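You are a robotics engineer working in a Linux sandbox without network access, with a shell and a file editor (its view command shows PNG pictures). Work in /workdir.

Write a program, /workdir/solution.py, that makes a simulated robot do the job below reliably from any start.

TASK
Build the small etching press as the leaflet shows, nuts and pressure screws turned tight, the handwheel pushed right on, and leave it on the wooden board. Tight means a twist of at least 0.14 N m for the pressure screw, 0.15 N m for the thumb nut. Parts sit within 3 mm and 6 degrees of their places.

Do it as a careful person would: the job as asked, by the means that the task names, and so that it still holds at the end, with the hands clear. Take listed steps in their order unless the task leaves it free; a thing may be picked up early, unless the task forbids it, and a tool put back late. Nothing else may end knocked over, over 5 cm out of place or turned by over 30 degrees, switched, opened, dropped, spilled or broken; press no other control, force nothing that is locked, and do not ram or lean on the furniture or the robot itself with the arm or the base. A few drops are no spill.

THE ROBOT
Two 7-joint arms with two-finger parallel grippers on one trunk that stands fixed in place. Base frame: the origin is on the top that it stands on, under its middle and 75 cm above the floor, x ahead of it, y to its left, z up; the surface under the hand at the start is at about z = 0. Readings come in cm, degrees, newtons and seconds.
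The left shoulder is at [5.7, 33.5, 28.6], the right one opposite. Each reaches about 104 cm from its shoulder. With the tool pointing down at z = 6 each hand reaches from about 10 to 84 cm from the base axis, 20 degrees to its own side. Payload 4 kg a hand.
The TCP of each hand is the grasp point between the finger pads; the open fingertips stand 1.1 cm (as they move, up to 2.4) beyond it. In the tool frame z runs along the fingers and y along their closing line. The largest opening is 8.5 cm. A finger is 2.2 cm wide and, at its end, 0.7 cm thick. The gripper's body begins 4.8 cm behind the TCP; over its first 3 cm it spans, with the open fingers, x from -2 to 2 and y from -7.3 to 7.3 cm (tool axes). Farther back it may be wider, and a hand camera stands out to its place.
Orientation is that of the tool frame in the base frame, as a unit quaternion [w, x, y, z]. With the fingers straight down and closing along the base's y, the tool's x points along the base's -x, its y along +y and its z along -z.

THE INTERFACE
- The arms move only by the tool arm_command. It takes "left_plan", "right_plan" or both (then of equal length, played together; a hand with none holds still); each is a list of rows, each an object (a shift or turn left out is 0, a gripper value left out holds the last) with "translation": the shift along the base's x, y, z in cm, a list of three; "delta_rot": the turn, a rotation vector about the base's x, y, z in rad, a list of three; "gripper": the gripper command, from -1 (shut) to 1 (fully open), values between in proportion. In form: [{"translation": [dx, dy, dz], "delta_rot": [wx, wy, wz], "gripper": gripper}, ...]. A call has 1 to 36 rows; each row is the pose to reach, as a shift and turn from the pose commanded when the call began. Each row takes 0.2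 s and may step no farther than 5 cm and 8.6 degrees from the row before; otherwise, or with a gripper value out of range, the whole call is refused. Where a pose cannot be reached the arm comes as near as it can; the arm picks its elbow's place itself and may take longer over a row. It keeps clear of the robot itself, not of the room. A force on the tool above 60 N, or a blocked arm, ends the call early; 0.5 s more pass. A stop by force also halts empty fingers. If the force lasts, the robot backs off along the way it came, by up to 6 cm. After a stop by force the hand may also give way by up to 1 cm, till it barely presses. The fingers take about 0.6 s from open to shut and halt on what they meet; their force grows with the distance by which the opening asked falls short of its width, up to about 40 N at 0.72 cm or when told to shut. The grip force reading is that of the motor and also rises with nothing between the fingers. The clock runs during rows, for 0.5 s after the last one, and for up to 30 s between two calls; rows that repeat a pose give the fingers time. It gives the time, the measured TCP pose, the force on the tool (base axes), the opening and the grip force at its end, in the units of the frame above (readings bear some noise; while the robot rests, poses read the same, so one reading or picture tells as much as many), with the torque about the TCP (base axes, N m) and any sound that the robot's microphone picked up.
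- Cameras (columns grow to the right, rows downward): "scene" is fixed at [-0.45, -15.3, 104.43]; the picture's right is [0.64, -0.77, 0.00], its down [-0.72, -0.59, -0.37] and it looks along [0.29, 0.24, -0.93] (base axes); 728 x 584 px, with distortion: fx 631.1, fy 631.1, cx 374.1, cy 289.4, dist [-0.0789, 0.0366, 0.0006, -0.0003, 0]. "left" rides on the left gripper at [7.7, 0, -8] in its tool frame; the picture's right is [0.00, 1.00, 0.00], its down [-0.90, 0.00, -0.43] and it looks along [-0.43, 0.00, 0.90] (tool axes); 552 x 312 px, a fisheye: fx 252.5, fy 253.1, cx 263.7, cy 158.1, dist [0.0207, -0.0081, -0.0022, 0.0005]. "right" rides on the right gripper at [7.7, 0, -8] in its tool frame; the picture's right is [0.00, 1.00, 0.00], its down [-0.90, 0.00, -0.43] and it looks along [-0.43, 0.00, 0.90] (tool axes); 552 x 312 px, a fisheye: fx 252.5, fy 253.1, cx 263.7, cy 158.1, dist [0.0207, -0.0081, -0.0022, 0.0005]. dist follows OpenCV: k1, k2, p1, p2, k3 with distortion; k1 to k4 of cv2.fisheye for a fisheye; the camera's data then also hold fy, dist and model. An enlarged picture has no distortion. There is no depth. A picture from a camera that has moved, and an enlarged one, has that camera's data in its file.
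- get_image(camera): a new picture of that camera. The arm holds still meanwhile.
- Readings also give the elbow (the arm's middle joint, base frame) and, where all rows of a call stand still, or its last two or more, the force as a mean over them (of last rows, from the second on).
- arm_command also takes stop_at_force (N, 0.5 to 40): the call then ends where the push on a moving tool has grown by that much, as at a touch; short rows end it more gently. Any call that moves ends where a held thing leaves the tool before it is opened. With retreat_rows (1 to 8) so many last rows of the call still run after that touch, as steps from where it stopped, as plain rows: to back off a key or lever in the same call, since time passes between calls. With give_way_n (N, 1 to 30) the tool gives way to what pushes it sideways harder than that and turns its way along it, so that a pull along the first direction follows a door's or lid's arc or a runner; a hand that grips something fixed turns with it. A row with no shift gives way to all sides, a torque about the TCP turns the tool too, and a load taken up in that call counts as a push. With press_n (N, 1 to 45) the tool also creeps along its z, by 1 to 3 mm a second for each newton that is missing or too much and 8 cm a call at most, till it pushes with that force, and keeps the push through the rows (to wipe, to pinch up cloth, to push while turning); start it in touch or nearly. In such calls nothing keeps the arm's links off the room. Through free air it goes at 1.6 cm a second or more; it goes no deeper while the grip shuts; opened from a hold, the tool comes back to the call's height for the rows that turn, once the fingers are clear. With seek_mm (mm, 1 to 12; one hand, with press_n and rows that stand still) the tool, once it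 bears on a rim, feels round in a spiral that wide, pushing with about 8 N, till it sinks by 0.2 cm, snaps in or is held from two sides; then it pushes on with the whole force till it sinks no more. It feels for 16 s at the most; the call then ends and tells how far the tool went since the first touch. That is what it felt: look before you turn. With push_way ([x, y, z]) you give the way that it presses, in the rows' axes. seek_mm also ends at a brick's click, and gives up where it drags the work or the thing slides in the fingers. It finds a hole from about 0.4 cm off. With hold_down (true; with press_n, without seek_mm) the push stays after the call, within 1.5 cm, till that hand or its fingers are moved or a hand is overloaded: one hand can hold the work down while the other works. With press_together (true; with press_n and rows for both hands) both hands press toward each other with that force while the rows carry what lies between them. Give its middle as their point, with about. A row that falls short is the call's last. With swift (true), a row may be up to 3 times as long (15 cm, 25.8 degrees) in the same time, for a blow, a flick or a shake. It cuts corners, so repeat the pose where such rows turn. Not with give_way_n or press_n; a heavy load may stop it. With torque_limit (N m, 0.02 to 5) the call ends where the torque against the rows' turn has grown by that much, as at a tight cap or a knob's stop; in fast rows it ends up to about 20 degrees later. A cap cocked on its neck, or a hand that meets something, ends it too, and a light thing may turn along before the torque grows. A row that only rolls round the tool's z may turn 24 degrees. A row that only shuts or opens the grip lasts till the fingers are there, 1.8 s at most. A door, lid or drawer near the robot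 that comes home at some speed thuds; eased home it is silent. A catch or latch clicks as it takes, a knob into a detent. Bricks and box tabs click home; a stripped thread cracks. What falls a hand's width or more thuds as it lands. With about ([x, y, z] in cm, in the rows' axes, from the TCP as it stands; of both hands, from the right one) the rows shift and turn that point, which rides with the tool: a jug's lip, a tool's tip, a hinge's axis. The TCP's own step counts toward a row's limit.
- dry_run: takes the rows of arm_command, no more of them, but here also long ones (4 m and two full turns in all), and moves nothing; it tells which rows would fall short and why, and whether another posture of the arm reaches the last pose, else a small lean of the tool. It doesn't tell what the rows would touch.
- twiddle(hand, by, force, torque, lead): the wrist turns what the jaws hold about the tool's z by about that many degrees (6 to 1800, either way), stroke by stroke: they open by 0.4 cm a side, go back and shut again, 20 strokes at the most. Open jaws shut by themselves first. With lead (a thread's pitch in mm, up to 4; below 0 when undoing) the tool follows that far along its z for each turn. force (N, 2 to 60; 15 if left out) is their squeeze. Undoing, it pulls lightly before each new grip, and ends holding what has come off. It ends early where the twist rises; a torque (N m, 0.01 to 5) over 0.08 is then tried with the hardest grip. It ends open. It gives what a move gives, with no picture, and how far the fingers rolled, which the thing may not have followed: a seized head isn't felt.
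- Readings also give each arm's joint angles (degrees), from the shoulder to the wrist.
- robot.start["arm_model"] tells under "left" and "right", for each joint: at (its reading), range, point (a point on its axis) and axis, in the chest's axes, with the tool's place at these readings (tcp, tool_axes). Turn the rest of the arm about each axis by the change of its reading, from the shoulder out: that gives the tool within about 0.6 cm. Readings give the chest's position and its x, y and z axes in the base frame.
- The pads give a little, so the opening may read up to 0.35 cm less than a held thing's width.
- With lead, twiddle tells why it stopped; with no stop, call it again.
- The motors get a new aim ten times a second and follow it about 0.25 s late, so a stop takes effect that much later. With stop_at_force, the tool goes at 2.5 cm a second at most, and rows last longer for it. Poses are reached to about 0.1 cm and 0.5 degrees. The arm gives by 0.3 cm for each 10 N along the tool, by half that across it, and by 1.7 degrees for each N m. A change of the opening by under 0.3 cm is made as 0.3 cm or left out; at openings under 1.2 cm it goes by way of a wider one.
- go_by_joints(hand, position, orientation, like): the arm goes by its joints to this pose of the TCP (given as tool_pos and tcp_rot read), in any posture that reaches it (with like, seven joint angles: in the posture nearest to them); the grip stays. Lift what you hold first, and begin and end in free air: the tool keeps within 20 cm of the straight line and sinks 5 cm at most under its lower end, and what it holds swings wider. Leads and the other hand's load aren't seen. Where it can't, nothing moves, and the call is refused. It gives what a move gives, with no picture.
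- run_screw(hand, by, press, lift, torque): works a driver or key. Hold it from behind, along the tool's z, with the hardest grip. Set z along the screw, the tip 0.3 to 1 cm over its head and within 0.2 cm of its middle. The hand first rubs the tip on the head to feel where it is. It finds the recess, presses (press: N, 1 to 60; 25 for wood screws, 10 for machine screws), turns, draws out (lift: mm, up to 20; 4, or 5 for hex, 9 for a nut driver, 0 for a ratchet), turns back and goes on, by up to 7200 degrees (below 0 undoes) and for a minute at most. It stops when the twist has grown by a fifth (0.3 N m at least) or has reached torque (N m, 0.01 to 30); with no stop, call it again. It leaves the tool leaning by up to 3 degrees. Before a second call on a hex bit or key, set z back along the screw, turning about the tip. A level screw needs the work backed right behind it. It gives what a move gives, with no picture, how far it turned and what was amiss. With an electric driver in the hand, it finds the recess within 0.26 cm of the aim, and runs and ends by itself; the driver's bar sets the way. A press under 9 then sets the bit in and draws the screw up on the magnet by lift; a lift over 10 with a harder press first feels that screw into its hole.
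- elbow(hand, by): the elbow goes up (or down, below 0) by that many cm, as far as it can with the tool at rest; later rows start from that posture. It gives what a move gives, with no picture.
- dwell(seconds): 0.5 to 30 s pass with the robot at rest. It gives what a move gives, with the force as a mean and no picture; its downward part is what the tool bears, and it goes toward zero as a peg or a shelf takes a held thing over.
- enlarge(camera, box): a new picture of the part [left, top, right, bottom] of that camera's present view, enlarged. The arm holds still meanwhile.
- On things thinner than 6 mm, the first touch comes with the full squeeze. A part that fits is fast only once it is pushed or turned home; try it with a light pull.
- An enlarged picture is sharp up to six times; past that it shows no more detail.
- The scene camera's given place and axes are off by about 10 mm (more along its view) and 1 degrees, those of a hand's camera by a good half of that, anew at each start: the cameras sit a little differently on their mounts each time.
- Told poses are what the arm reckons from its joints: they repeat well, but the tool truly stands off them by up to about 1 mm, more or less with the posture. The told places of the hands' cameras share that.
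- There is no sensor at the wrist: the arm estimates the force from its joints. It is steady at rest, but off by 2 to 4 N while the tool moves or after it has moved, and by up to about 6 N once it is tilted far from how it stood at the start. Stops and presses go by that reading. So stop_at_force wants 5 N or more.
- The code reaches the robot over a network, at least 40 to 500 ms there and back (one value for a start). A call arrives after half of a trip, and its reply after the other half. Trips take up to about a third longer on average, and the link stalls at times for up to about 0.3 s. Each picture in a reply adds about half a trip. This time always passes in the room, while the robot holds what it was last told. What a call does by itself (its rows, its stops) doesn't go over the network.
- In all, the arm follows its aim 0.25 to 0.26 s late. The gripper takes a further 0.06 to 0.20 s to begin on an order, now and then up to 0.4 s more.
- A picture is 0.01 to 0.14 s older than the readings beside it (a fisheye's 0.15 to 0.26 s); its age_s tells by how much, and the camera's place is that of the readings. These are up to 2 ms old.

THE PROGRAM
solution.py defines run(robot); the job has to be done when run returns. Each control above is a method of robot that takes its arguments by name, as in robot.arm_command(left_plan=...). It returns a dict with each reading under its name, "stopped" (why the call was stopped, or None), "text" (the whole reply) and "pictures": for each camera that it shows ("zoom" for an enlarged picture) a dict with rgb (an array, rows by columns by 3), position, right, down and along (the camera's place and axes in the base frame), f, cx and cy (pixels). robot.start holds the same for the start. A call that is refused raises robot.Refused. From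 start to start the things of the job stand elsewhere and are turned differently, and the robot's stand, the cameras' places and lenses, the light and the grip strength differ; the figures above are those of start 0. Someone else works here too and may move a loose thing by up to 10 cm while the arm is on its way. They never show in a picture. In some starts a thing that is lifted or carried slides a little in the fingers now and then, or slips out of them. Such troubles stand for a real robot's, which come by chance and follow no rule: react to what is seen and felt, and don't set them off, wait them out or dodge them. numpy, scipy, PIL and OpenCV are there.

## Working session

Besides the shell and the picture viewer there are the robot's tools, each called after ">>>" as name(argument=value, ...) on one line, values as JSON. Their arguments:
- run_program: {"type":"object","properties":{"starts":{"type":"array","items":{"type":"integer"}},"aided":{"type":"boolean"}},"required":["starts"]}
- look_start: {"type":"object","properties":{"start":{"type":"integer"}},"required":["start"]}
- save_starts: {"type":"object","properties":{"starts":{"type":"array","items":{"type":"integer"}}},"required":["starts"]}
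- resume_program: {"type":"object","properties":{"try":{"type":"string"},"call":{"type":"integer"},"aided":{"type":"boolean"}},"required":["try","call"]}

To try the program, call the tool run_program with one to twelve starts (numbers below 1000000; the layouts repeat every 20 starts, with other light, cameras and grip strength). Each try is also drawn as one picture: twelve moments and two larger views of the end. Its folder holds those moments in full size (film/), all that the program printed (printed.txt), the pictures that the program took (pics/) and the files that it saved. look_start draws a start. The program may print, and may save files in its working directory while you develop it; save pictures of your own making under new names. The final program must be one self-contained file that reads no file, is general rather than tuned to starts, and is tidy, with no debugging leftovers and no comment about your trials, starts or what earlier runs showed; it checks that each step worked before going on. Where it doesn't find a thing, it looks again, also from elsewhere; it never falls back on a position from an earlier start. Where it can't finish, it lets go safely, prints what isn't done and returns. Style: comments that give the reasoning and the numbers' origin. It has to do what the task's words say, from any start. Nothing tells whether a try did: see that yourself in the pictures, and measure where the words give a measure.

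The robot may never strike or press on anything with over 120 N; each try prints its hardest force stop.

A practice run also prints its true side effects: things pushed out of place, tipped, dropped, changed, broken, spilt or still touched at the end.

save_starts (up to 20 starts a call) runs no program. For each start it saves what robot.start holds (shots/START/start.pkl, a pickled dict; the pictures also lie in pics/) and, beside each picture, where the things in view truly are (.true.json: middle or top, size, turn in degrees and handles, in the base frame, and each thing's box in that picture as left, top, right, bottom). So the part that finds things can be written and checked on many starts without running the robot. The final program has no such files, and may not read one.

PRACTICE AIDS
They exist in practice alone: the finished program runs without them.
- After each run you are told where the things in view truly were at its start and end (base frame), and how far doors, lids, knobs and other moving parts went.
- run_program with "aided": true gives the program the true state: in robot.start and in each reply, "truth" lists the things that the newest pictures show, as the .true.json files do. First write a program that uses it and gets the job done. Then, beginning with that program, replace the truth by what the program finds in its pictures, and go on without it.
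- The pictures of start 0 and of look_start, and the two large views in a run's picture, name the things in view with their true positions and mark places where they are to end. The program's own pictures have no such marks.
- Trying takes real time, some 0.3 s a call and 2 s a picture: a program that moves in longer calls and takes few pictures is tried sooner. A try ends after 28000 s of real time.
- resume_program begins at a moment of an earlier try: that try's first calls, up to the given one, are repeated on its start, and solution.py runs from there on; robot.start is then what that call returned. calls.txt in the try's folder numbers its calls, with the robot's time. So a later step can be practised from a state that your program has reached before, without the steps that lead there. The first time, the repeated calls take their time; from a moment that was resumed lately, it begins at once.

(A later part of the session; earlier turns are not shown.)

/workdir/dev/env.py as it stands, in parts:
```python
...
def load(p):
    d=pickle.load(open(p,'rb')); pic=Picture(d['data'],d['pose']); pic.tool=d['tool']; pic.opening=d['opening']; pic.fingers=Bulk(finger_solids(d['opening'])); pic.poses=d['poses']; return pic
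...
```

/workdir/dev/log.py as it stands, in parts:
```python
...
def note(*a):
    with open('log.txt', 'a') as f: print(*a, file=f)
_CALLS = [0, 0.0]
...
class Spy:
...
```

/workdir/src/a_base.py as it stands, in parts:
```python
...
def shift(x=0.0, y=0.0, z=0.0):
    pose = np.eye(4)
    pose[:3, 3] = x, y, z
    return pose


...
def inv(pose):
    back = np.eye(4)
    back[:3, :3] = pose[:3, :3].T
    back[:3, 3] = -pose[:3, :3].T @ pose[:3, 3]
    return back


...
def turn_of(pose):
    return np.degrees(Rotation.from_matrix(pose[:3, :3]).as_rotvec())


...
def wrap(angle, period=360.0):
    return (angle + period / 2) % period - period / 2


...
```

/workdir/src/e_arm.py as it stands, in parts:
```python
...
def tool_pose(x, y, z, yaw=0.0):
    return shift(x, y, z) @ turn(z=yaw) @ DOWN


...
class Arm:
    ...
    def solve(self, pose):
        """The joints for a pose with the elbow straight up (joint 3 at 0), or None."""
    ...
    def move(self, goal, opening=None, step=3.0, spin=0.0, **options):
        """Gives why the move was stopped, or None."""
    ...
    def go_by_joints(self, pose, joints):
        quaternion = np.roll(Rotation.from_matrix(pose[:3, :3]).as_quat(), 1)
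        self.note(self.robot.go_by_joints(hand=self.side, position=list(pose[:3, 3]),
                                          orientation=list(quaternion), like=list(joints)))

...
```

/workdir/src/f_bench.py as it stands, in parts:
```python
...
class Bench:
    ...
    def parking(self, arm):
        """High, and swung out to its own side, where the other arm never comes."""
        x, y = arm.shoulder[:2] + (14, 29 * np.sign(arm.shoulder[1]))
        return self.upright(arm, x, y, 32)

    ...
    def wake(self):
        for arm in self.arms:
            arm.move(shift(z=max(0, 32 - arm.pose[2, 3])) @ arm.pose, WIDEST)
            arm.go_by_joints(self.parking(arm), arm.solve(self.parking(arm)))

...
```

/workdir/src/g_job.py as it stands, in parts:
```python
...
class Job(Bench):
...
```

```bash
cd /workdir && cat dev/log.py dev/x_7.py dev/env.py dev/build.sh dev/lg.sh dev/sub.py dev/mont.py dev/t_plan.py; ls runs
```

```text
# ---- development only ----
import pickle, time as _time
from PIL import Image
np.set_printoptions(suppress=True, linewidth=170, precision=3)
_N = [0]
def overlay(picture, items):
    im = np.clip(picture.rgb, 0, 255).astype(np.uint8).copy()
    for shape, pose in items:
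        _, px, _ = edges_in(picture, shape, inv(picture.pose) @ pose, [(picture.fingers, picture.tool)], 500)
        for u in px:
            cv2.circle(im, (int(u[0] * 16), int(u[1] * 16)), 10, (255, 0, 255), -1, cv2.LINE_AA, 4)
    return im
def pstr(p):
    return f'{np.round(p[:3,3],3)} {np.round(turn_of(p),2)}'
def log(tag, *what):
    out, items, pic = [], [], None
    what = list(what)
    while what:
        w = what.pop(0)
        if isinstance(w, Picture): pic = w
        elif isinstance(w, Shape): items.append((w, what[0]))
        elif isinstance(w, np.ndarray) and w.shape == (4, 4): out.append(pstr(w))
        elif isinstance(w, float): out.append(f'{w:.3f}')
        else: out.append(str(w))
    if pic is not None:
        _N[0] += 1
        name = f'v{_N[0]:03d}_{tag.replace(" ", "_")}'
        Image.fromarray(overlay(pic, items)).save(name + '.jpg', quality=88)
        pickle.dump(dict(data=dict(rgb=pic.rgb, f=pic.focal, cx=pic.centre[0], cy=pic.centre[1]), pose=pic.pose, tool=pic.tool,
                         opening=pic.opening, poses=[p for _, p in items]), open(name + '.pkl', 'wb'))
        out.append('-> ' + name)
    note(f'[{_CALLS[0]}|{_CALLS[1]:.0f}s]', tag, *out)
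def note(*a):
    with open('log.txt', 'a') as f: print(*a, file=f)
_CALLS = [0, 0.0]
_look = Arm.look
def _look2(self, *a, **k):
    p = _look(self, *a, **k); p.opening = self.opening; return p
Arm.look = _look2
_pinit = Picture.__init__
def _pinit2(self, data, pose):
    _pinit(self, data, pose); self.rgb = data['rgb']
Picture.__init__ = _pinit2
class Spy:
    def __init__(s, r): s._r = r; s.start = r.start; s.Refused = r.Refused
    def __getattr__(s, n):
        f = getattr(s._r, n)
        def g(**k):
            _CALLS[0] += 1
            try: r = f(**k)
            except s.Refused as e:
                note('REFUSED', n, e); raise
            _CALLS[1] = r.get('time_s', _CALLS[1]) if isinstance(r, dict) else _CALLS[1]
            t = r.get('text', '')
            extra = [l for l in t.splitlines() if l.strip() and not l.startswith(('time_s', 'left_', 'right_', 'chest', 'left joints allow', 'right joints allow'))]
            if n not in ('enlarge', 'get_image') and extra: note(f'   <{_CALLS[0]} {n}>', ' | '.join(extra)[:600])
            return r
        return g
def st(arm, tag=''):
    r = arm.reply
    log(tag, arm.side, np.round(arm.pose[:3, 3], 2), np.round(turn_of(arm.pose @ inv(DOWN)), 2), 'F', arm.force, 'M', r[arm.side + '_moment'], 'w', arm.opening, r[arm.side + '_grasp_force'])
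def save_state(job, k):
    pickle.dump(dict(k=k, mounts=[a.mount for a in job.arms], frame=job.frame, board=job.board, busy=job.busy.side,
        loose=[(p.kind.name, p.pose) for p in job.loose], built=[(p.kind.name, p.pose) for p in job.built]), open(f'state{k}.pkl', 'wb'))
    note(f'STATE {k} after call {_CALLS[0]}')
def load_state(job, path):
    d = pickle.load(open(path, 'rb'))
    for a, m in zip(job.arms, d['mounts']):
        a.mount = m
        if a.side == d['busy']: job.busy = a
    job.frame, job.board = d['frame'], d['board']
    job.loose = [Part(KINDS[n], p) for n, p in d['loose']]; job.built = [Part(KINDS[n], p) for n, p in d['built']]
    return d['k']
class _Start:
    def __init__(s, r, n):
        s._r = r; s.Refused = r.Refused; s.start = pickle.load(open(f'/workdir/shots/{n}/start.pkl', 'rb'))
    def __getattr__(s, n): return getattr(s._r, n)
def resumed(robot, n, path):
    job = Job(Spy(_Start(robot, n))); k = load_state(job, path)
    r = job.robot.dwell(seconds=0.5)
    for a in job.arms: a.note(r)
    return job, k
_TRUTH = {}
def truth(job):
    r = job.robot.get_image(camera='scene')
    Image.fromarray(r['pictures']['scene']['rgb']).save(f'scene{_CALLS[0]}.jpg')
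    for t in r.get('truth') or []: note('   TRUTH', t['name'], t.get('centre', t.get('top')), t.get('yaw'), t.get('tilt'))
_tighten = Job.tighten
def tighten(self, arm, step, lacking):
    ok = _tighten(self, arm, step, lacking)
    if len(self.built) in (11, 15):
        for tq in (0.3, 0.38, 0.46, 0.54):
            rolled, tight = arm.twiddle(45, step.pitch, tq)
            pose, match = self.measure(arm, step, (0,))
            log('RAMP', tq, rolled, tight, wrap(yaw_of(pose), 30))
    return ok
Job.tighten = tighten
def run(robot):
    job = Job(Spy(robot)); steps = leaflet()
    try:
        job.prepare()
        for k, step in enumerate(steps):
            save_state(job, k); job.do(step)
            if k in (8, 17): log('bed', job.check(steps[5], here=False))
        save_state(job, 18)
        job.park(job.busy)
        print('done')
    except Exception as e:
        import traceback; note(traceback.format_exc()); print('FAILED', len(job.built), repr(e))
        truth(job)
import pickle,time,glob,sys,os,json
for _f in sorted(glob.glob('/workdir/src/[a-y]_*.py')): exec(compile(open(_f).read(),_f,'exec'))
np.set_printoptions(suppress=True,linewidth=170,precision=3)
class FakeRobot:
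    class Refused(Exception): pass
    def __init__(s,n): s.start=pickle.load(open(f'/workdir/shots/{n}/start.pkl','rb'))
exec(compile(open('/workdir/dev/log.py').read(),'log.py','exec'))
def load(p):
    d=pickle.load(open(p,'rb')); pic=Picture(d['data'],d['pose']); pic.tool=d['tool']; pic.opening=d['opening']; pic.fingers=Bulk(finger_solids(d['opening'])); pic.poses=d['poses']; return pic
def sheet(ims,out='/tmp/a.png',cols=3):
    h=max(i.shape[0] for i in ims);w=max(i.shape[1] for i in ims)
    W=np.zeros((h*((len(ims)+cols-1)//cols),w*cols,3),np.uint8)
    for k,i in enumerate(ims): W[(k//cols)*h:(k//cols)*h+i.shape[0],(k%cols)*w:(k%cols)*w+i.shape[1]]=i
    Image.fromarray(W).save(out)
#!/bin/bash
# usage: dev/build.sh [extra dev file ...]; with no argument the final program
cd /workdir
if [ $# -eq 0 ]; then cat src/[a-z]_*.py > solution.py; else cat src/[a-y]_*.py "$@" > solution.py; fi
python3 -m py_compile solution.py && wc -l solution.py
#!/bin/bash
# usage: lg.sh run_dir  -> log without tracebacks and truth
grep -v 'TRUTH\|^    \|^  File\|^Traceback' /workdir/runs/$1/log.txt | sed 's/  */ /g; s/\[ /[/g; s/ \]/]/g' | cut -c1-${2:-260}
def sub(path, old, new):
    path = '/workdir/src/' + path
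    s = open(path).read(); assert s.count(old) == 1, (path, old, s.count(old)); open(path, 'w').write(s.replace(old, new))
import sys
from PIL import Image, ImageDraw
def mont(fs,out,cols=2,scale=1):
    ims=[Image.open(f).convert('RGB') for f in fs]
    if scale!=1: ims=[i.resize((int(i.width*scale),int(i.height*scale)),Image.LANCZOS) for i in ims]
    w=max(i.width for i in ims);h=max(i.height for i in ims)
    W=Image.new('RGB',(w*cols,h*((len(ims)+cols-1)//cols)))
    for k,i in enumerate(ims):
        ImageDraw.Draw(i).text((3,3),fs[k].split('/')[-1],fill=(255,0,255))
        W.paste(i,((k%cols)*w,(k//cols)*h))
    W.save(out)
if __name__=='__main__':
    mont(sys.argv[4:],sys.argv[1],int(sys.argv[2]),float(sys.argv[3]))
exec(open('/workdir/dev/env.py').read())
os.chdir('/tmp')
def things(n):
    return json.load(open(f'/workdir/shots/{n}/pics/000_scene.true.json'))['things']
def truth_job(n):
    job = Job(FakeRobot(n)); load_state(job, '/tmp/state0.pkl')
    th = things(n)
    b = [t for t in th if t['name']=='wooden board']
    c = np.array(b[0]['top'][:2]) if b else np.array([32.8,-3.9])
    d = shift(*(c - (32.8, 11.1)), 0)
    job.frame = d @ job.frame; job.board = d @ job.board
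    for p in job.loose: p.pose = d @ p.pose
    for name in ('thumb nut', 'bearing block'):
        mine = [p for p in job.loose if p.kind.name == name]
        true = [t for t in th if t['name'] == name]
        odd = [t for t in true if min(norm(p.pose[:2,3]-t['centre'][:2]) for p in mine) > 1]
        left = [p for p in mine if true and min(norm(p.pose[:2,3]-t['centre'][:2]) for t in true) > 1]
        left = [min(left, key=lambda p: norm(p.pose[:2,3]-c-(5.1,-13.6)))] if name=='thumb nut' else left
        for t, p in zip(odd, left):
            p.pose = shift(*t['centre'][:2], p.pose[2,3]) @ turn(z=t['yaw']+90) @ (turn(y=180) if t['tilt']>90 else np.eye(4))
    return job
if __name__ == '__main__':
  for n in map(int, sys.argv[1:]):
    job = truth_job(n); out = []
    for s in leaflet():
        p = job.plan(s)
        if p is None: out.append('NONE:' + s.kind.name); job.built.append(s.part); continue
        out.append(p.arm.side[0] + (f'{p.short:.1f}' if p.short != s.short else '') + (f'/{p.grip.lean}' if p.grip.lean else ''))
        job.loose.remove(p.part); job.built.append(s.part); job.busy = p.arm
    print(n, job.frame[:2,3], *out, flush=True)
002_start0
003_start0
004_start0
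005_start0
005_start1
005_start10
005_start13
005_start4
005_start9
006_start0
007_start1
007_start11
007_start3
007_start9
008_start0
009_start0
010_start0
011_start0
012_start0
013_start0
014_start20
014_start21
014_start22
014_start23
014_start24
014_start25
014_start26
014_start27
014_start28
014_start29
014_start30
014_start31
015_start23
015_start25
015_start26
016_start32
016_start33
016_start34
016_start35
016_start36
016_start37
016_start38
016_start39
016_start40
016_start41
016_start44
016_start49
```

```bash
cd /workdir && for n in 32 33 34 44 41; do echo == $n; dev/lg.sh 016_start$n 220 | grep -n 'joints\|REFUSED\|joint 1\|STATE' | head -30; done
```

```text
== 32
1:[5|26s] joints left [32. 5. 32.] [0. 0. 0.] [6.7 17. -53.2 91.3 13.7 78.6 118.5] [47. 10. 0. 93. -0. 77. 133.] 0.125
2:[12|43s] joints left [37.125 7.466 22.] [0. 0. 130.18] [13.5 21.7 -34.6 101.1 13.7 61.5 -3.1] [39. 18. 0. 102. -0. 60. 11.] 0.105
3:[14|45s] joints left [26.428 -1.566 22.] [0. 0. 130.18] [32.7 22. -36.3 101.1 14.6 61.5 -24.2] [59. 18. 0. 102. -0. 60. -9.] 0.151
4:[16|50s] joints left [36.272 -5.115 22.] [0. 0. 10.18] [17.3 43.2 -63.8 84. 39.3 77.2 86.2] [51. 28. 0. 86. -0. 66. 118.] 0.138
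5:[18|52s] joints left [33.799 8.665 22.] [0. 0. 10.18] [-9. 32.8 -74.8 106.3 34.3 68.1 92.5] [41. 14. 0. 108. -0. 58. 129.] 0.120
8:[20|61s] joints left [19.94 62.55 32.] [-0. -0. -115.77] [-129.8 15.4 -80.1 99.6 15.6 78. -17.7] [-65. 3. 0. 101. -0. 76. 1.] 0.197
9:[21|68s] joints right [32.954 -6.051 22.] [0. 0. -7.21] [6.7 23.3 -52.1 104.7 21.1 61.9 106.1] [45. 15. 0. 106. -0. 59. 128.] 0.192
10:[23|71s] joints right [34.71 7.838 22.] [0. 0. -7.21] [28.6 37.8 -46.2 81.3 27.4 72.8 96.] [55. 30. 0. 83. -0. 67. 118.] 0.199
14:[35|95s] joints right [19.63 -62.39 32.] [0. 0. 115.77] [37.8 -18.6 85. 103.2 18.8 79.1 -21.1] [-65. 3. 0. 101. -0. 76. 1.] 0.139
15:[36|98s] joints left [35.855 31.073 30.] [0. 0. 179.98] [-125.2 -2.2 -123. 106.9 -2.3 72. 2.9] [3. 0. 0. 108. -0. 72. -3.] 0.271
16:[38|101s] joints left [35.848 11.073 30.] [0. 0. 179.98] [-111.4 -12.9 -135.6 96.3 -9.3 74.6 -22.4] [36. 10. 0. 97. -0. 73. -36.] 0.142
17:[40|104s] joints left [35.84 -8.927 30.] [0. 0. 179.98] [-107.9 -32.6 -142.5 68.3 -19.2 85.1 -37.5] [54. 29. 0. 69. -0. 82. -54.] 0.063
18:[42|109s] joints left [19.94 62.55 32.] [-0. -0. -115.77] [-122.7 43.6 -108.5 99.4 41. 95.6 -51.6] [-65. 3. 0. 101. -0. 76. 1.] 0.135
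19:[43|112s] joints right [35.833 -28.927 30.] [0. 0. 179.98] [53.1 -1. 45.1 108.6 1. 72.2 -8.6] [7. 0. 0. 108. -0. 72. -8.] 0.260
33:STATE 0 after call 44
46:STATE 1 after call 81
59:STATE 2 after call 108
61:[110|260s] joints right [26.789 23.256 21.] [-0.04 0. -179.84] [82.5 46.1 29.9 58.5 -21.4 80.7 -56.7] [70. 44. 0. 58. -0. 77. -69.] 0.221
64:[119|276s] joints right [31.831 1.103 21.] [-0.01 0.09 -179.91] [76.7 23.4 33.9 99.3 -14.8 61.6 -38.] [53. 22. 0. 98. -0. 60. -53.] 0.160
71:STATE 3 after call 133
73:[135|304s] joints right [26.813 30.112 21.] [0.04 -0.02 179.96] [78.8 57.3 27.9 33.8 -23.3 92.3 -63.9] [72. 56. -0. 34. -0. 90. -72.] 0.183
76:[144|321s] joints right [31.86 -5.091 21.] [-0.02 -0.06 179.92] [75.5 17.7 36.4 107.9 -12. 58.3 -34.1] [47. 16. 0. 107. -0. 57. -47.] 0.161
85:STATE 4 after call 163
87:[165|359s] joints right [26.812 34.787 21.] [0.03 -15.68 179.29] [81.4 56.3 34.4 38.7 -32.8 81.5 -60.1] [71. 55. -0. 38. -3. 78. -71.] 0.251
90:[174|374s] joints right [31.839 7.282 21.] [-0. -0.04 179.95] [82.6 31. 40.1 89.7 -21.2 67. -38.2] [57. 28. 0. 88. -0. 64. -57.] 0.122
97:STATE 5 after call 188
99:[190|397s] joints right [41.255 16.26 21.] [0.07 0.24 -179.95] [69.7 47.8 37. 57.5 -26.6 82.1 -38.8] [54. 45. 0. 57. -0. 78. -54.] 0.205
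102:[199|413s] joints right [31.855 -7.306 21.] [-0. -0.05 179.96] [80.5 16.6 45.4 111. -14.1 57.8 -28.6] [45. 14. 0. 110. -0. 56. -45.] 0.257
109:STATE 6 after call 211
111:[213|438s] joints right [19.63 -62.39 32.] [0. 0. 115.77] [51.7 -43.3 67.1 103.1 39.7 95.6 -51.3] [-65. 3. 0. 101. -0. 76. 1.] 0.212
== 33
1:[5|26s] joints left [32. 5. 32.] [0. 0. 0.] [8.1 16.8 -51.3 91.1 13.2 78.7 119.2] [47. 10. 0. 93. 0. 77. 133.] 0.164
2:[12|41s] joints left [36.155 6.35 22.] [0. 0. 127.93] [14.1 22. -36.8 101.3 14.7 61.2 -3.4] [41. 18. 0. 102. 0. 60. 11.] 0.261
3:[14|43s] joints left [25.111 -2.254 22.] [0. 0. 127.93] [33.5 22.4 -38. 101.2 15.3 61.9 -24.7] [61. 18. 0. 102. 0. 60. -9.] 0.121
4:[16|47s] joints left [34.808 -6.187 22.] [0. 0. 7.93] [19.1 43.7 -65. 84.2 40.1 77.5 85.5] [54. 28. 0. 86. 0. 66. 119.] 0.117
5:[18|49s] joints left [32.878 7.679 22.] [0. 0. 7.93] [-7. 33.6 -76. 106.4 35.5 68.7 91.2] [43. 14. 0. 108. 0. 58. 129.] 0.203
8:[20|58s] joints left [20.127 62.499 32.] [-0. -0. -115.77] [-129.3 15.2 -79.9 99.6 15.6 77.9 -17.7] [-65. 3. 0. 101. 0. 76. 0.] 0.219
9:[21|65s] joints right [32.938 -6.085 22.] [0. 0. -7.07] [6.5 23.8 -52.3 104.2 20.9 62.6 106.4] [45. 15. 0. 106. -0. 59. 128.] 0.155
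10:[23|67s] joints right [34.66 7.808 22.] [0. 0. -7.07] [28.4 37.5 -46.4 81.9 27.6 72.3 95.8] [55. 30. 0. 83. -0. 67. 118.] 0.107
14:[35|89s] joints right [19.693 -62.471 32.] [0. 0. 115.77] [38.9 -19.8 84.4 103.1 20.1 79.8 -23.] [-65. 3. 0. 101. 0. 76. 1.] 0.243
15:[36|92s] joints left [35.83 31.201 30.] [0. 0. 179.99] [-121.1 -2.1 -118.9 106.9 -2.1 71.8 2.8] [3. -0. 0. 108. 0. 72. -3.] 0.151
16:[38|94s] joints left [35.828 11.201 30.] [0. 0. 179.99] [-110.9 -13.2 -134.4 96.3 -10. 74.7 -21.7] [36. 9. 0. 98. 0. 73. -36.] 0.141
17:[40|96s] joints left [35.826 -8.799 30.] [0. 0. 179.99] [-107.7 -32.2 -142.3 69. -19.3 84.6 -37.3] [54. 29. 0. 70. 0. 82. -54.] 0.105
18:[42|102s] joints left [20.127 62.499 32.] [-0. -0. -115.77] [-122.6 43.1 -108.3 99.6 40.8 95.4 -51.4] [-65. 3. 0. 101. 0. 76. 0.] 0.150
19:[43|104s] joints right [35.824 -28.799 30.] [0. 0. 179.99] [55. -1.4 46.8 108.8 1. 72. -8.4] [8. 0. 0. 108. 0. 72. -8.] 0.131
33:STATE 0 after call 44
46:STATE 1 after call 70
48:[72|185s] joints right [44.974 -5.41 21.] [-0.04 -0.15 159.48] [62.2 31.8 43. 89.6 -22.7 67.7 -35.4] [35. 28. 0. 89. -0. 64. -56.] 0.195
57:STATE 2 after call 95
59:[97|226s] joints right [26.78 23.145 21.] [-0.12 -0.01 -179.92] [83.7 46.4 32.8 59.1 -23.6 80.8 -55.4] [70. 44. 0. 59. -0. 77. -69.] 0.245
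62:[106|240s] joints right [31.78 1.155 21.] [0.05 -0.1 179.94] [78.6 23.9 36.5 99.3 -16. 62.1 -36.8] [53. 22. 0. 98. -0. 60. -53.] 0.117
69:STATE 3 after call 120
71:[122|265s] joints right [26.803 30.146 21.] [-0.03 0. -180.] [80. 57.5 31.9 34.3 -26.4 92.4 -62.5] [72. 56. -0. 33. -0. 90. -72.] 0.162
74:[131|280s] joints right [31.838 -5.073 21.] [-0.06 0.11 -179.97] [77.1 17.9 38.7 107.9 -13.2 58.5 -33.1] [47. 16. 0. 107. -0. 57. -47.] 0.214
81:STATE 4 after call 144
83:[146|302s] joints right [26.815 34.799 21.] [-0.1 15.67 -179.12] [80.2 56.2 30.5 37.7 -29.7 81.5 -61.4] [71. 55. 0. 37. -3. 78. -71.] 0.229
86:[155|316s] joints right [31.836 7.371 21.] [-0. -0.12 179.98] [79.9 30.4 35.6 89.2 -18.9 66.5 -40.2] [57. 28. 0. 88. -0. 64. -57.] 0.139
93:STATE 5 after call 169
95:[171|336s] joints right [41.25 16.246 21.] [0.04 -0.04 179.85] [68. 46.9 32.2 57.7 -23.2 81. -40.8] [54. 45. 0. 57. -0. 78. -54.] 0.143
98:[180|350s] joints right [31.807 -7.298 21.] [-0.01 -0.14 179.91] [76.1 16. 39.5 110.7 -12. 57.6 -31.1] [45. 14. 0. 110. -0. 56. -45.] 0.216
105:STATE 6 after call 192
== 34
1:[5|26s] joints left [32. 5. 32.] [0. 0. 0.] [11.8 15.1 -45.3 91.4 10.9 77.9 121.7] [47. 10. 0. 93. -0. 77. 133.] 0.189
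2:[12|43s] joints left [36.303 1.542 22.] [0. 0. 124.09] [24.7 25.3 -30.7 94.8 14.2 63.8 -3.6] [46. 22. 0. 96. -0. 62. 10.] 0.108
3:[14|45s] joints left [24.708 -6.304 22.] [0. 0. 124.09] [42.5 25.5 -31.9 95. 14.8 63.8 -22.8] [64. 22. 0. 96. -0. 62. -8.] 0.149
4:[16|50s] joints left [34.12 -10.877 22.] [0. 0. 4.09] [27.9 45.2 -58.5 76.2 37.9 79. 90.7] [57. 33. 0. 78. -0. 69. 119.] 0.197
5:[18|52s] joints left [33.122 3.088 22.] [0. 0. 4.09] [4.1 33.7 -67.4 100.4 33.6 68.9 94.7] [48. 18. 0. 102. -0. 60. 128.] 0.162
8:[21|69s] joints right [32.402 -11.148 22.] [0. 0. -10.99] [0.6 16.7 -48.2 110.6 14.2 59.1 114.1] [39. 11. 0. 112. -0. 57. 130.] 0.165
9:[23|71s] joints right [35.071 2.595 22.] [0. 0. -10.99] [23.1 31.5 -43.5 90.1 23.1 67.7 97.7] [51. 25. 0. 91. 0. 64. 118.] 0.102
13:[35|95s] joints right [20.003 -62.551 32.] [0. 0. 115.77] [40.1 -19. 85.8 102.9 19.8 79.3 -22.5] [-65. 3. 0. 101. -0. 76. 1.] 0.225
14:[36|99s] joints left [35.798 26.215 30.] [0. 0. 179.9] [-50.2 6.4 -67.8 105.4 6.2 72.7 -19.3] [13. 1. 0. 107. -0. 72. -12.] 0.246
15:[38|102s] joints left [35.763 6.215 30.] [0. 0. 179.9] [-0.1 23.7 -60.9 91. 21.2 77.9 -62.9] [42. 13. 0. 92. -0. 74. -42.] 0.207
16:[43|114s] joints right [35.694 -33.785 30.] [0. 0. 179.9] [31.2 -1.4 33. 109.1 0.5 72. 1.4] [-2. -0. 0. 108. -0. 72. 2.] 0.185
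30:STATE 0 after call 44
43:STATE 1 after call 70
53:STATE 2 after call 95
57:[107|256s] joints right [31.788 -3.853 21.] [0.02 -0.06 179.92] [66.1 17.5 22.9 106. -7.9 58.1 -39.9] [48. 17. 0. 105. -0. 58. -48.] 0.132
64:STATE 3 after call 121
66:[123|285s] joints right [26.778 25.132 21.] [0.07 -0.01 179.77] [78.4 47.5 20.1 53.5 -14.8 81.2 -62.5] [70. 47. 0. 53. -0. 80. -70.] 0.174
69:[132|301s] joints right [31.809 -10.082 21.] [0.05 -0.06 179.85] [62.3 12.1 25. 113.4 -6.1 55.7 -34.7] [41. 12. 0. 113. -0. 55. -41.] 0.132
76:STATE 4 after call 146
80:[157|344s] joints right [31.853 2.34 21.] [-0.01 -0.02 179.8] [69.4 23.6 22.2 96.9 -9.8 61.7 -44.6] [54. 23. 0. 96. 0. 61. -54.] 0.182
87:STATE 5 after call 170
89:[172|366s] joints right [41.227 11.258 21.] [0.04 -0. 179.93] [62.5 39.9 21.9 68.7 -14.6 73.9 -41.2] [51. 39. 0. 68. -0. 73. -51.] 0.222
92:[181|382s] joints right [31.814 -12.267 21.] [-0.01 -0.06 179.88] [60.4 10.2 25.5 115.6 -5.3 55.3 -32.1] [39. 10. 0. 115. -0. 55. -39.] 0.149
99:STATE 6 after call 193
101:[195|408s] joints right [20.003 -62.551 32.] [0. 0. 115.77] [42.8 -25.9 80.9 102.6 25.8 82.7 -30.8] [-65. 3. 0. 101. -0. 76. 1.] 0.104
102:[196|413s] joints left [28.808 -25.829 21.] [-0.03 0.04 179.81] [-95. -56.9 -122.6 47.2 -44.9 92.2 -46.6] [69. 49. 0. 48. 0. 82. -68.] 0.076
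105:[205|429s] joints left [31.835 -3.873 21.] [0.03 -0.03 179.97] [-87.8 -38.3 -113.4 92.8 -36.2 73.4 -19.2] [55. 24. 0. 94. -0. 62. -55.] 0.169
112:[219|449s] joints left [31.848 -3.664 21.] [0.07 -0.08 179.93] [-88.5 -38.1 -114.1 92.6 -36. 73.7 -18.9] [55. 24. 0. 94. -0. 62. -55.] 0.196
116:[232|471s] joints left [30.604 -0.871 21.] [0. 0. 90.] [-97.6 -26.1 -134.9 99. -20.2 63.4 59.] [54. 21. 0. 100. -0. 59. 36.] 0.093
119:[237|480s] joints left [31.621 -3.77 21.] [0.07 -0.02 179.96] [-87.7 -38.3 -113.4 93. -36.2 73.4 -19.4] [55. 24. 0. 94. -0. 61. -55.] 0.127
== 44
1:[5|25s] joints left [32. 5. 32.] [0. 0. 0.] [13.6 14.8 -43.4 91.5 10.7 78. 121.5] [47. 10. 0. 93. -0. 77. 133.] 0.256
2:[12|39s] joints left [35.841 1.609 22.] [-0. 0. 123.65] [26.2 24.6 -28.7 95.4 13.1 63.5 -2.4] [46. 22. 0. 96. -0. 62. 10.] 0.122
3:[14|40s] joints left [24.187 -6.149 22.] [-0. 0. 123.65] [44. 24.8 -30.2 95.5 13.8 63.5 -22.] [65. 22. 0. 97. -0. 62. -9.] 0.182
4:[16|45s] joints left [33.564 -10.793 22.] [0. 0. 3.65] [28.6 44.3 -57.2 77.1 36.7 78.3 90.8] [58. 32. 0. 79. -0. 69. 119.] 0.246
5:[18|46s] joints left [32.672 3.178 22.] [0. 0. 3.65] [4.7 32.6 -66.5 101. 32.5 68.1 95.6] [48. 18. 0. 102. -0. 60. 128.] 0.224
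8:[21|61s] joints right [32.41 -11.209 22.] [0. 0. -10.99] [0.8 16.5 -48. 110.9 14.3 58.8 113.9] [39. 11. 0. 112. 0. 57. 130.] 0.167
9:[23|63s] joints right [35.08 2.534 22.] [0. 0. -10.99] [22.8 31.5 -43.6 90.2 22.9 67.6 98.4] [51. 25. 0. 91. -0. 64. 118.] 0.209
13:[35|82s] joints right [20.08 -62.53 32.] [0. 0. 115.77] [39.8 -18.5 86.5 102.6 18.7 79.2 -21.4] [-65. 3. 0. 101. 0. 76. 1.] 0.193
14:[36|85s] joints left [36.014 26.166 30.] [0. 0. 179.83] [-48.6 5.9 -65.6 105.3 5.4 72. -18.2] [13. 1. 0. 107. -0. 72. -12.] 0.278
15:[38|87s] joints left [35.953 6.166 30.] [0. 0. 179.83] [0.5 23.6 -59.9 90.8 20.9 77.8 -62.8] [42. 14. 0. 92. -0. 74. -41.] 0.216
16:[41|95s] joints right [35.892 -13.834 30.] [0. 0. 179.83] [50.6 7.4 20.6 100.3 -2.5 72.7 -29.5] [32. 7. 0. 100. 0. 73. -33.] 0.211
17:[43|97s] joints right [35.831 -33.834 30.] [0. 0. 179.83] [31.6 -1. 33.3 108.7 0.5 72.3 1.4] [-2. -0. 0. 108. 0. 72. 2.] 0.187
31:STATE 0 after call 44
44:STATE 1 after call 70
57:STATE 2 after call 97
67:STATE 3 after call 122
77:STATE 4 after call 145
87:STATE 5 after call 170
97:STATE 6 after call 195
99:[197|363s] joints right [20.08 -62.53 32.] [0. 0. 115.77] [40.9 -20.1 85.7 102.5 20.3 79.9 -23.6] [-65. 3. 0. 101. 0. 76. 1.] 0.099
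100:[198|368s] joints left [28.892 -25.839 21.] [-0.08 0.02 179.92] [-94.7 -57.7 -120.2 46.8 -47.1 93.2 -46.] [69. 49. 0. 48. 0. 83. -69.] 0.149
103:[207|382s] joints left [31.864 -3.841 21.] [-0.01 0.21 -179.98] [-87.7 -38.7 -112.9 92.8 -36.7 73.7 -18.8] [55. 24. 0. 94. 0. 62. -55.] 0.131
110:[222|398s] joints left [31.849 -3.748 21.] [0.02 -0.21 179.89] [-87.8 -38.7 -112.9 92.6 -36.6 73.9 -18.8] [55. 24. 0. 94. 0. 62. -55.] 0.130
114:STATE 7 after call 233
116:[235|418s] joints left [22.905 -18.355 21.] [0.01 0.01 89.93] [-88.4 -41. -137.6 73.4 -26.8 75.4 40.] [72. 36. 0. 74. -0. 70. 18.] 0.219
119:[245|431s] joints left [37.285 -3.95 21.] [0.11 -0.09 89.95] [-105.5 -34.4 -134.8 86.5 -25.2 69.5 64.4] [50. 29. 0. 87. 0. 64. 40.] 0.177
130:STATE 8 after call 264
132:[266|460s] joints left [29.893 -18.346 21.] [0.01 0.06 90.1] [-96.8 -44.3 -137.1 67.3 -29.1 78.6 46.6] [65. 39. 0. 68. -0. 73. 25.] 0.126
135:[275|473s] joints left [26.28 -3.91 21.] [0.05 -0.07 90.03] [-87.5 -27.7 -130.1 98.5 -22.9 64.6 54.1] [61. 21. 0. 100. 0. 60. 29.] 0.154
147:[296|500s] joints left [31.774 -0.884 21.] [0. 0. 90.] [-95. -28.8 -127.9 98. -24.8 65.1 64.3] [53. 21. 0. 99. -0. 60. 37.] 0.175
== 41
1:[5|25s] joints left [32. 5. 32.] [0. 0. 0.] [6.5 16.8 -53. 91.5 13.4 78.4 119.] [47. 10. 0. 93. 0. 77. 133.] 0.143
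2:[12|38s] joints left [31.557 6.086 22.] [0. 0. 122.1] [13.2 19.2 -43.3 106.4 15.4 59.9 -4.8] [46. 14. 0. 107. -0. 58. 12.] 0.228
3:[14|40s] joints left [19.697 -1.354 22.] [0. 0. 122.1] [33.5 19.6 -44.9 106.5 15.8 60.4 -26.6] [68. 14. 0. 108. -0. 58. -10.] 0.106
4:[16|44s] joints left [28.945 -6.251 22.] [0. 0. 2.1] [20.1 43.3 -71.6 90.6 42. 77.1 81.1] [60. 24. 0. 92. -0. 64. 118.] 0.140
5:[18|46s] joints left [28.432 7.74 22.] [0. 0. 2.1] [-7.9 35. -84.9 111.3 37.7 69.8 87.1] [48. 10. 0. 113. 0. 57. 130.] 0.117
8:[20|54s] joints left [20.067 62.549 32.] [-0. -0. -115.77] [-131.1 21. -87.8 99.7 21.3 79.8 -25.] [-65. 3. 0. 101. 0. 76. 1.] 0.237
9:[21|61s] joints right [28.698 -5.93 22.] [0. 0. -1.65] [8.9 19.6 -53.2 109. 18.3 60.3 108.6] [50. 12. 0. 110. -0. 58. 129.] 0.202
10:[23|63s] joints right [29.1 8.064 22.] [0. 0. -1.65] [31.6 34.2 -47.2 87.6 26.1 69.6 95.2] [60. 26. 0. 89. -0. 65. 118.] 0.160
11:[25|67s] joints right [19.891 3.095 22.] [-0. -0. -121.65] [52. 17.6 -21.8 104.1 7.5 59.8 -18.1] [69. 16. 0. 105. -0. 59. -10.] 0.139
15:[35|82s] joints right [19.633 -62.381 32.] [0. 0. 115.77] [43. -29.2 77.5 103. 28.4 84.7 -34.6] [-65. 3. 0. 102. -0. 76. 1.] 0.274
16:[36|85s] joints left [30.887 31.223 30.] [0. 0. 179.83] [-121.6 8.7 -129.5 113.2 6.9 72.6 -10.1] [4. -7. 0. 114. 0. 73. -4.] 0.202
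17:[38|87s] joints left [30.829 11.223 30.] [0. 0. 179.83] [-110.2 -6. -143.8 102.6 -3.7 72.8 -32.5] [41. 4. 0. 104. 0. 72. -41.] 0.097
18:[40|89s] joints left [30.771 -8.777 30.] [0. 0. 179.83] [-103.4 -27.8 -146.6 74.9 -15. 81.8 -43.9] [59. 25. 0. 76. -0. 79. -59.] 0.119
19:[42|94s] joints left [20.067 62.549 32.] [-0. -0. -115.77] [-121. 46.6 -111.6 99.8 43.4 98.2 -55.6] [-65. 3. 0. 101. 0. 76. 1.] 0.251
20:[43|96s] joints right [30.712 -28.777 30.] [0. 0. 179.83] [65.4 -12.1 45.6 115.4 9.5 73.4 -22.9] [9. -7. 0. 114. -0. 73. -10.] 0.296
34:STATE 0 after call 44
47:STATE 1 after call 70
57:STATE 2 after call 95
59:[97|207s] joints right [21.905 23.243 21.] [0.08 -0. -179.96] [89.9 44.2 34.1 64. -23.6 78.3 -58.8] [74. 42. 0. 63. 0. 75. -74.] 0.166
62:[107|221s] joints right [26.819 1.112 21.] [-0.09 0.12 -179.92] [86.7 20.5 37.9 104.4 -14.5 60. -42.8] [58. 18. 0. 104. -0. 58. -58.] 0.202
69:STATE 3 after call 120
71:[122|242s] joints right [21.844 30.219 21.] [-0.22 -0.01 179.99] [85.9 55.1 33. 40.3 -26.3 89.6 -65.3] [76. 53. -0. 40. 0. 87. -76.] 0.193
74:[131|256s] joints right [26.801 -5.098 21.] [-0.05 0.14 -180.] [86.9 13.8 41. 113.5 -10.7 56.4 -40.9] [53. 12. 0. 112. -0. 55. -53.] 0.165
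81:STATE 4 after call 143
83:[145|274s] joints right [21.87 34.877 21.] [0.05 15.68 -179.2] [86.1 53.6 32.1 44.2 -29.9 78.2 -63.7] [76. 52. 0. 43. -3. 75. -75.] 0.162
86:[154|287s] joints right [26.824 7.31 21.] [-0.05 0.16 -180.] [88.6 27.3 38.6 95. -18.7 63.9 -44.9] [62. 25. 0. 93. -0. 62. -62.] 0.268
93:STATE 5 after call 168
95:[170|304s] joints right [36.276 16.321 21.] [-0.02 -0.01 179.84] [74.8 43.4 34.7 65.5 -23.7 77.8 -43.] [58. 41. 0. 65. -0. 74. -58.] 0.119
98:[180|318s] joints right [26.821 -7.32 21.] [-0.04 0.2 -180.] [86.2 11.2 41.9 116.5 -9.2 55.2 -39.3] [51. 10. 0. 115. -0. 55. -51.] 0.195
105:STATE 6 after call 192
```

```bash
cd /workdir && python3 -c "
import pickle
s=pickle.load(open('shots/0/start.pkl','rb'))
import pprint
pprint.pprint(s['arm_model'])
print(s.keys())
"; cat runs/016_start36/calls.txt | head -60; tail -3 runs/016_start36/calls.txt
```

```text
{'left': {'at': [-32.64, 20.45, -51.89, 92.04, 16.46, 75.57, 158.35],
          'axis': [[0.0, 0.0, -1.0],
                   [-0.5393, 0.8421, 0.0],
                   [0.2942, 0.1884, 0.937],
                   [0.288, 0.9173, -0.2749],
                   [0.9002, -0.3573, -0.2489],
                   [0.3688, 0.9295, -0.0005],
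                   [0.0001, -0.0006, -1.0]],
          'point': [[6.0, 33.0, -12.83],
                    [5.71, 33.45, 0.0],
                    [11.56, 37.95, 19.72],
                    [17.56, 41.33, 39.6],
                    [36.14, 33.3, 34.59],
                    [45.67, 29.5, 31.96],
                    [45.67, 29.47, 15.21]],
          'range': [[-175.0, 175.0],
                    [-126.0, 126.0],
                    [-175.0, 175.0],
                    [2.0, 145.0],
                    [-175.0, 175.0],
                    [-117.0, 117.0],
                    [-175.0, 175.0]],
          'slides': [False, False, False, False, False, False, False],
          'tcp': [45.67, 29.47, 1.01],
          'tool_axes': [[-1.0, -0.0003, -0.0001],
                        [-0.0003, 1.0, -0.0006],
                        [0.0001, -0.0006, -1.0]]},
 'right': {'at': [-1.95, 19.32, -39.03, 85.83, 12.31, 79.09, 142.22],
           'axis': [[0.0, 0.0, 1.0],
                    [0.034, 0.9994, 0.0],
                    [-0.3306, 0.0112, -0.9437],
                    [-0.5675, 0.7966, 0.2083],
                    [-0.7761, -0.602, 0.1877],
                    [-0.6131, 0.79, -0.0012],
                    [-0.002, 0.0, 1.0]],
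           'point': [[6.0, -33.0, -12.83],
                     [5.98, -33.54, 0.0],
                     [12.92, -34.41, 19.86],
                     [19.51, -34.14, 39.84],
                     [35.32, -21.08, 36.06],
                     [43.53, -14.69, 34.08],
                     [43.56, -14.68, 17.33]],
           'range': [[-175.0, 175.0],
                     [-126.0, 126.0],
                     [-175.0, 175.0],
                     [2.0, 145.0],
                     [-175.0, 175.0],
                     [-117.0, 117.0],
                     [-175.0, 175.0]],
           'slides': [False, False, False, False, False, False, False],
           'tcp': [43.59, -14.68, 3.13],
           'tool_axes': [[-1.0, -0.0006, -0.002],
                         [-0.0006, 1.0, 0.0],
                         [0.002, 0.0, -1.0]]}}
dict_keys(['stopped', 'text', 'time_s', 'left_tool_pos', 'left_tcp_rot', 'left_force', 'left_moment', 'left_opening', 'left_grasp_force', 'left_joint angles', 'left_elbow', 'right_tool_pos', 'right_tcp_rot', 'right_force', 'right_moment', 'right_opening', 'right_grasp_force', 'right_joint angles', 'right_elbow', 'chest position', 'chest axes', 'pictures', 'arm_model'])
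1 1.1 s arm_command
2 9.2 s go_by_joints
3 10.6 s arm_command
4 18.6 s go_by_joints
5 25.8 s arm_command
6 26.0 s enlarge
7 26.4 s enlarge
8 34.8 s arm_command
9 35.0 s enlarge
10 36.9 s arm_command
11 37.1 s enlarge
12 41.4 s arm_command
13 41.6 s enlarge
14 43.5 s arm_command
15 43.7 s enlarge
16 48.0 s arm_command
17 48.2 s enlarge
18 50.1 s arm_command
19 50.3 s enlarge
20 58.5 s arm_command
21 65.6 s arm_command
22 65.8 s enlarge
23 67.7 s arm_command
24 67.9 s enlarge
25 72.2 s arm_command
26 72.4 s enlarge
27 74.3 s arm_command
28 74.5 s enlarge
29 78.6 s arm_command
30 78.8 s enlarge
31 80.7 s arm_command
32 81.0 s enlarge
33 84.9 s arm_command
34 85.2 s enlarge
35 90.2 s arm_command
36 92.9 s arm_command
37 93.2 s enlarge
38 95.4 s arm_command
39 95.6 s enlarge
40 97.9 s arm_command
41 98.1 s enlarge
42 102.8 s arm_command
43 106.0 s arm_command
44 106.2 s enlarge
45 139.7 s arm_command
46 141.4 s arm_command
47 141.7 s enlarge
48 143.9 s arm_command
49 145.0 s arm_command
50 146.9 s arm_command
51 148.7 s arm_command
52 150.4 s arm_command
53 152.4 s arm_command
54 154.5 s arm_command
55 156.1 s arm_command
56 156.3 s enlarge
57 156.7 s enlarge
58 158.0 s arm_command
59 159.2 s arm_command
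60 160.3 s arm_command
666 2369.3 s enlarge
667 2371.7 s arm_command
668 2376.3 s arm_command
```

```bash
cd /workdir && grep -h -B3 'REFUSED' runs/014_*/log.txt runs/016_*/log.txt | grep -v TRUTH | sed 's/  */ /g' | cut -c1-420 | head -70
```

```text
[158|325s] measure [31.816 4.996 4.13 ] [ 0. -0.17 0.24] 0.791 [-0.025 -6.233 3.245] [-0.05 -0.11 0.13] -> v029_measure
STATE 4 after call 158
[158|325s] plan guide roller 3.403 right [26.757 39.93 4.214] [ -0.16 15.64 -178.89] 0.000
REFUSED go_by_joints it found no way there; nothing moved
--
[242|535s] measure [26.694 1.011 4.736] [-0.3 0.43 -0.01] 0.783 [-0.088 -0.097 3.867] [-0.34 0.4 0.08] -> v041_measure
STATE 6 after call 242
[242|535s] plan upper roller 1.088 left [ 23.668 -20.866 4.708] [ 0.02 0. 179.99] 0.000
REFUSED go_by_joints it found no way there; nothing moved
--
[803|2896s] plan handwheel 8.828 left [14.814 0.293 5.439] [ -0.78 -61.06 167.73] 1.200
REFUSED go_by_joints it found no way there; nothing moved
--
[218|403s] measure [31.756 -3.915 4.724] [0.27 0.13 0.23] 0.783 [-0.054 0.015 3.822] [0.16 0.06 0.32] -> v036_measure
STATE 6 after call 218
[218|403s] plan upper roller 1.114 left [ 28.788 -25.893 4.712] [ -0.08 0. -179.91] 0.000
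REFUSED go_by_joints it found no way there; nothing moved
--
[216|551s] measure [26.713 9.876 4.15 ] [ 0. -0.48 0.02] 0.854 [-0.094 -6.242 3.29 ] [-0.03 -0.48 0.07] -> v041_measure
STATE 4 after call 216
[216|551s] plan guide roller 4.604 right [21.921 44.482 4.127] [ -0.11 -31.23 177.21] 0.000
REFUSED go_by_joints it found no way there; nothing moved
--
[360|672s] shut right [ 45.01 -28.57 3.22] [ 0.36 0.18 179.77] F [ 0.5 -0.4 0.4] M [0.23, 0.03, -0.09] w 7.400 23.900
 <363 arm_command> right hand out of reach, approached as far as the arm can: row 8 (row 8: joint 1 at its end (1 is at the shoulder); short by 2.1 cm and 1.0 degrees)
[363|679s] joints right [26.25 1.17 21. ] [ -0.13 0.34 -179.95] [ 175.3 -46. 88.2 109.8 47.6 77.1 -101.2] [ 59. 18. 0. 104. -0. 58. -59.] 6.147
REFUSED go_by_joints it found no way there; nothing moved
--
[431|810s] shut right [ 45.01 -28.47 3.08] [ -0.54 0.18 -179.88] F [ 0.2 -2.2 0.9] M [0.56, -0.01, -0.05] w 7.400 24.300
 <434 arm_command> right hand out of reach, approached as far as the arm can: row 8 (row 8: joint 1 at its end (1 is at the shoulder); short by 2.0 cm and 0.0 degrees)
[434|817s] joints right [26.275 1.121 21. ] [ 0.05 -0.29 179.99] [175.4 -41.1 93.5 109.5 43.4 72.8 -96. ] [ 59. 18. 0. 104. -0. 58. -59.] 6.002
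REFUSED go_by_joints it found no way there; nothing moved
--
[506|952s] shut right [ 45.02 -28.42 3.19] [ 0.36 0. 179.89] F [2.9 0.6 0.7] M [0.14, 0.3, 0.02] w 7.400 24.400
 <509 arm_command> right hand out of reach, approached as far as the arm can: row 8 (row 8: joint 1 at its end (1 is at the shoulder); short by 2.1 cm and 1.0 degrees)
[509|958s] joints right [26.336 1.148 21. ] [ 0.03 0. -179.99] [ 175.5 -45.7 88.7 109.5 47.3 77. -100.7] [ 59. 18. 0. 104. 0. 58. -59.] 6.117
REFUSED go_by_joints it found no way there; nothing moved
--
[589|1123s] shut right [ 45.08 -28.39 3.22] [ 0.72 0.18 179.54] F [ 0. -1.2 0.3] M [0.47, 0.01, -0.01] w 7.400 23.100
 <592 arm_command> right hand out of reach, approached as far as the arm can: row 8 (row 8: joint 1 at its end (1 is at the shoulder); short by 2.0 cm and 0.0 degrees)
[592|1130s] joints right [26.333 1.148 21. ] [ -0.03 -0.05 180. ] [175.4 -40.2 94.3 109.8 42.8 71.8 -95.6] [ 59. 18. 0. 104. -0. 58. -59.] 6.027
REFUSED go_by_joints it found no way there; nothing moved
--
[702|1377s] shut right [ 45.11 -28.49 3.19] [ -0.36 0. 179.31] F [0.9 0.8 0. ] M [0.11, 0.06, -0.05] w 7.400 23.500
 <705 arm_command> right hand out of reach, approached as far as the arm can: row 8 (row 8: joint 1 at its end (1 is at the shoulder); short by 2.1 cm and 0.0 degrees)
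[705|1384s] joints right [26.345 1.132 21. ] [ 0.01 0.05 -179.93] [ 175.6 -45.1 89.6 109.4 46.8 76.7 -100.2] [ 59. 18. 0. 104. -0. 58. -59.] 6.175
REFUSED go_by_joints it found no way there; nothing moved
--
[328|586s] shut right [ 44.96 -28.5 3.21] [ -0.18 -0.36 179.66] F [-0.7 -2.5 -1.4] M [0.38, -0.2, -0.13] w 7.400 35.700
 <331 arm_command> right hand out of reach, approached as far as the arm can: row 8 (row 8: joint 1 at its end (1 is at the shoulder); short by 2.0 cm and 0.0 degrees)
[331|593s] joints right [26.311 1.104 21. ] [ -0.02 0.04 -179.99] [175.7 -43.7 91. 109.5 45.5 75.2 -98.6] [ 59. 18. 0. 104. -0. 58. -59.] 5.902
REFUSED go_by_joints it found no way there; nothing moved
--
[402|721s] shut right [ 45.08 -28.46 3.21] [ -0. 0.54 179.88] F [ 1.6 -1.2 -0.8] M [0.16, 0.15, 0.02] w 7.400 35.800
 <405 arm_command> right hand out of reach, approached as far as the arm can: row 8 (row 8: joint 1 at its end (1 is at the shoulder); short by 2.0 cm and 0.0 degrees)
[405|727s] joints right [26.351 1.112 21. ] [ 0.02 -0.1 179.93] [175.4 -42.9 92. 109.5 44.7 74.4 -97.7] [ 59. 18. 0. 104. -0. 58. -59.] 5.998
REFUSED go_by_joints it found no way there; nothing moved
--
[484|871s] shut right [ 45.06 -28.53 3.13] [ -0.18 0.36 -179.88] F [ 2.6 0.4 -0.5] M [-0.12, 0.42, -0.1] w 7.400 35.700
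 <487 arm_command> right hand out of reach, approached as far as the arm can: row 8 (row 8: joint 1 at its end (1 is at the shoulder); short by 2.0 cm and 0.0 degrees)
[487|878s] joints right [26.319 1.035 21. ] [ -0.01 -0.12 179.96] [175.4 -40.3 94.8 109.5 42.5 72. -95.2] [ 59. 18. 0. 104. -0. 58. -59.] 6.029
REFUSED go_by_joints it found no way there; nothing moved
--
[481|1460s] shut right [ 35.08 -31.2 3.78] [ 0. 0. -75.21] F [ 0. -0.8 1.7] M [0.14, 0.02, -0.11] w 2.050 25.100
 <484 arm_command> right hand out of reach, approached as far as the arm can: row 9 (row 9: joint 1 at its end (1 is at the shoulder); short by 3.8 cm and 0.0 degrees)
[484|1466s] joints right [21.344 -1.539 21. ] [ 0.08 -0.03 -75.14] [175.5 -34.9 89.9 117.2 38.2 67.6 2.7] [ 64. 12. 0. 112. 0. 56. 41.] 3.866
REFUSED go_by_joints it found no way there; nothing moved
--
[576|1604s] shut right [ 35.13 -31.16 3.78] [ -0.12 0.25 -75.21] F [ 0.7 -0.8 1.6] M [0.19, 0.04, -0.03] w 2.050 26.000
 <579 arm_command> right hand out of reach, approached as far as the arm can: row 8 (row 8: joint 1 at its end (1 is at the shoulder); short by 0.3 cm and 0.0 degrees)
```

View /workdir/start0/pics/000_scene.png

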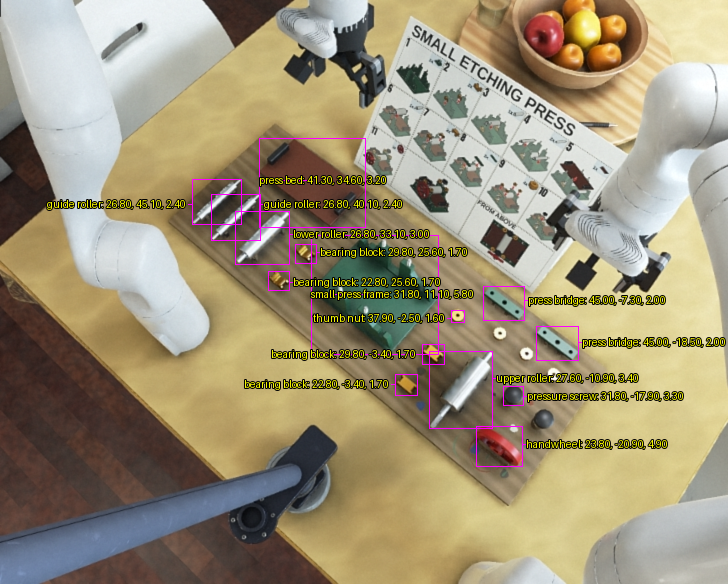

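```bash
cd /workdir && cat > dev/x_9.py <<'EOF'
def run(robot):
    job = Job(Spy(robot)); L, R = job.arms
    job.frame = shift(31.8, 11.1, .9); job.board = shift(32.8, 11.1, .9)
    def show(tag, arm, goal=None):
        print(tag, arm.side, f't={_CALLS[1]:.1f}', arm.pose[:3, 3].round(1), arm.joints, None if goal is None else arm.solve(goal).round(), 'elbow', arm.reply[arm.side + '_elbow'])
    def gbj(tag, arm, goal):
        try:
            arm.go_by_joints(goal, arm.solve(goal)); show(tag, arm, goal)
        except robot.Refused as e:
            print(tag, 'REFUSED', e)
    job.wake()
    for a in job.arms: show('woke', a, job.parking(a))
    poses = [(31.8, 1, 180), (26.8, 34.8, 180), (31.8, 1, 180), (45, -28.5, 180), (26.3, 1, 180), (26.3, 1, 0), (35, -31, -75), (21.3, -1.5, -75), (22, -30, 180), (37, -4, 90), (20, -25, 0), (31.8, 1, 180)]
    for x, y, yaw in poses:
        gbj('primary', R, tool_pose(x, y, 21, yaw))
    for x, y, yaw in poses + poses:
        goal = tool_pose(x, y, 21, yaw); joints = R.solve(goal)
        spin = ((joints - R.joints) * R.axes[:, 2])[::2].sum()
        R.move(goal, None, 4.0, spin + wrap(turn_of(goal @ inv(R.pose))[2] - spin)); show('line', R, goal)
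        if abs(R.joints - joints).max() > 20: gbj('  reset', R, goal)
    for x, y, yaw in poses[:8]:
        goal = tool_pose(x, y, 21, yaw); joints = R.solve(goal)
        spin = ((joints - R.joints) * R.axes[:, 2])[::2].sum()
        R.move(goal, None, 4.0, spin + wrap(turn_of(goal @ inv(R.pose))[2] - spin)); show('line', R, goal)
        try:
            R.note(job.robot.elbow(hand='right', by=20)); show('  elbow', R, goal)
        except robot.Refused as e: print('elbow refused', e)
EOF
dev/build.sh dev/log.py dev/x_9.py
```

```text
1510 solution.py
```

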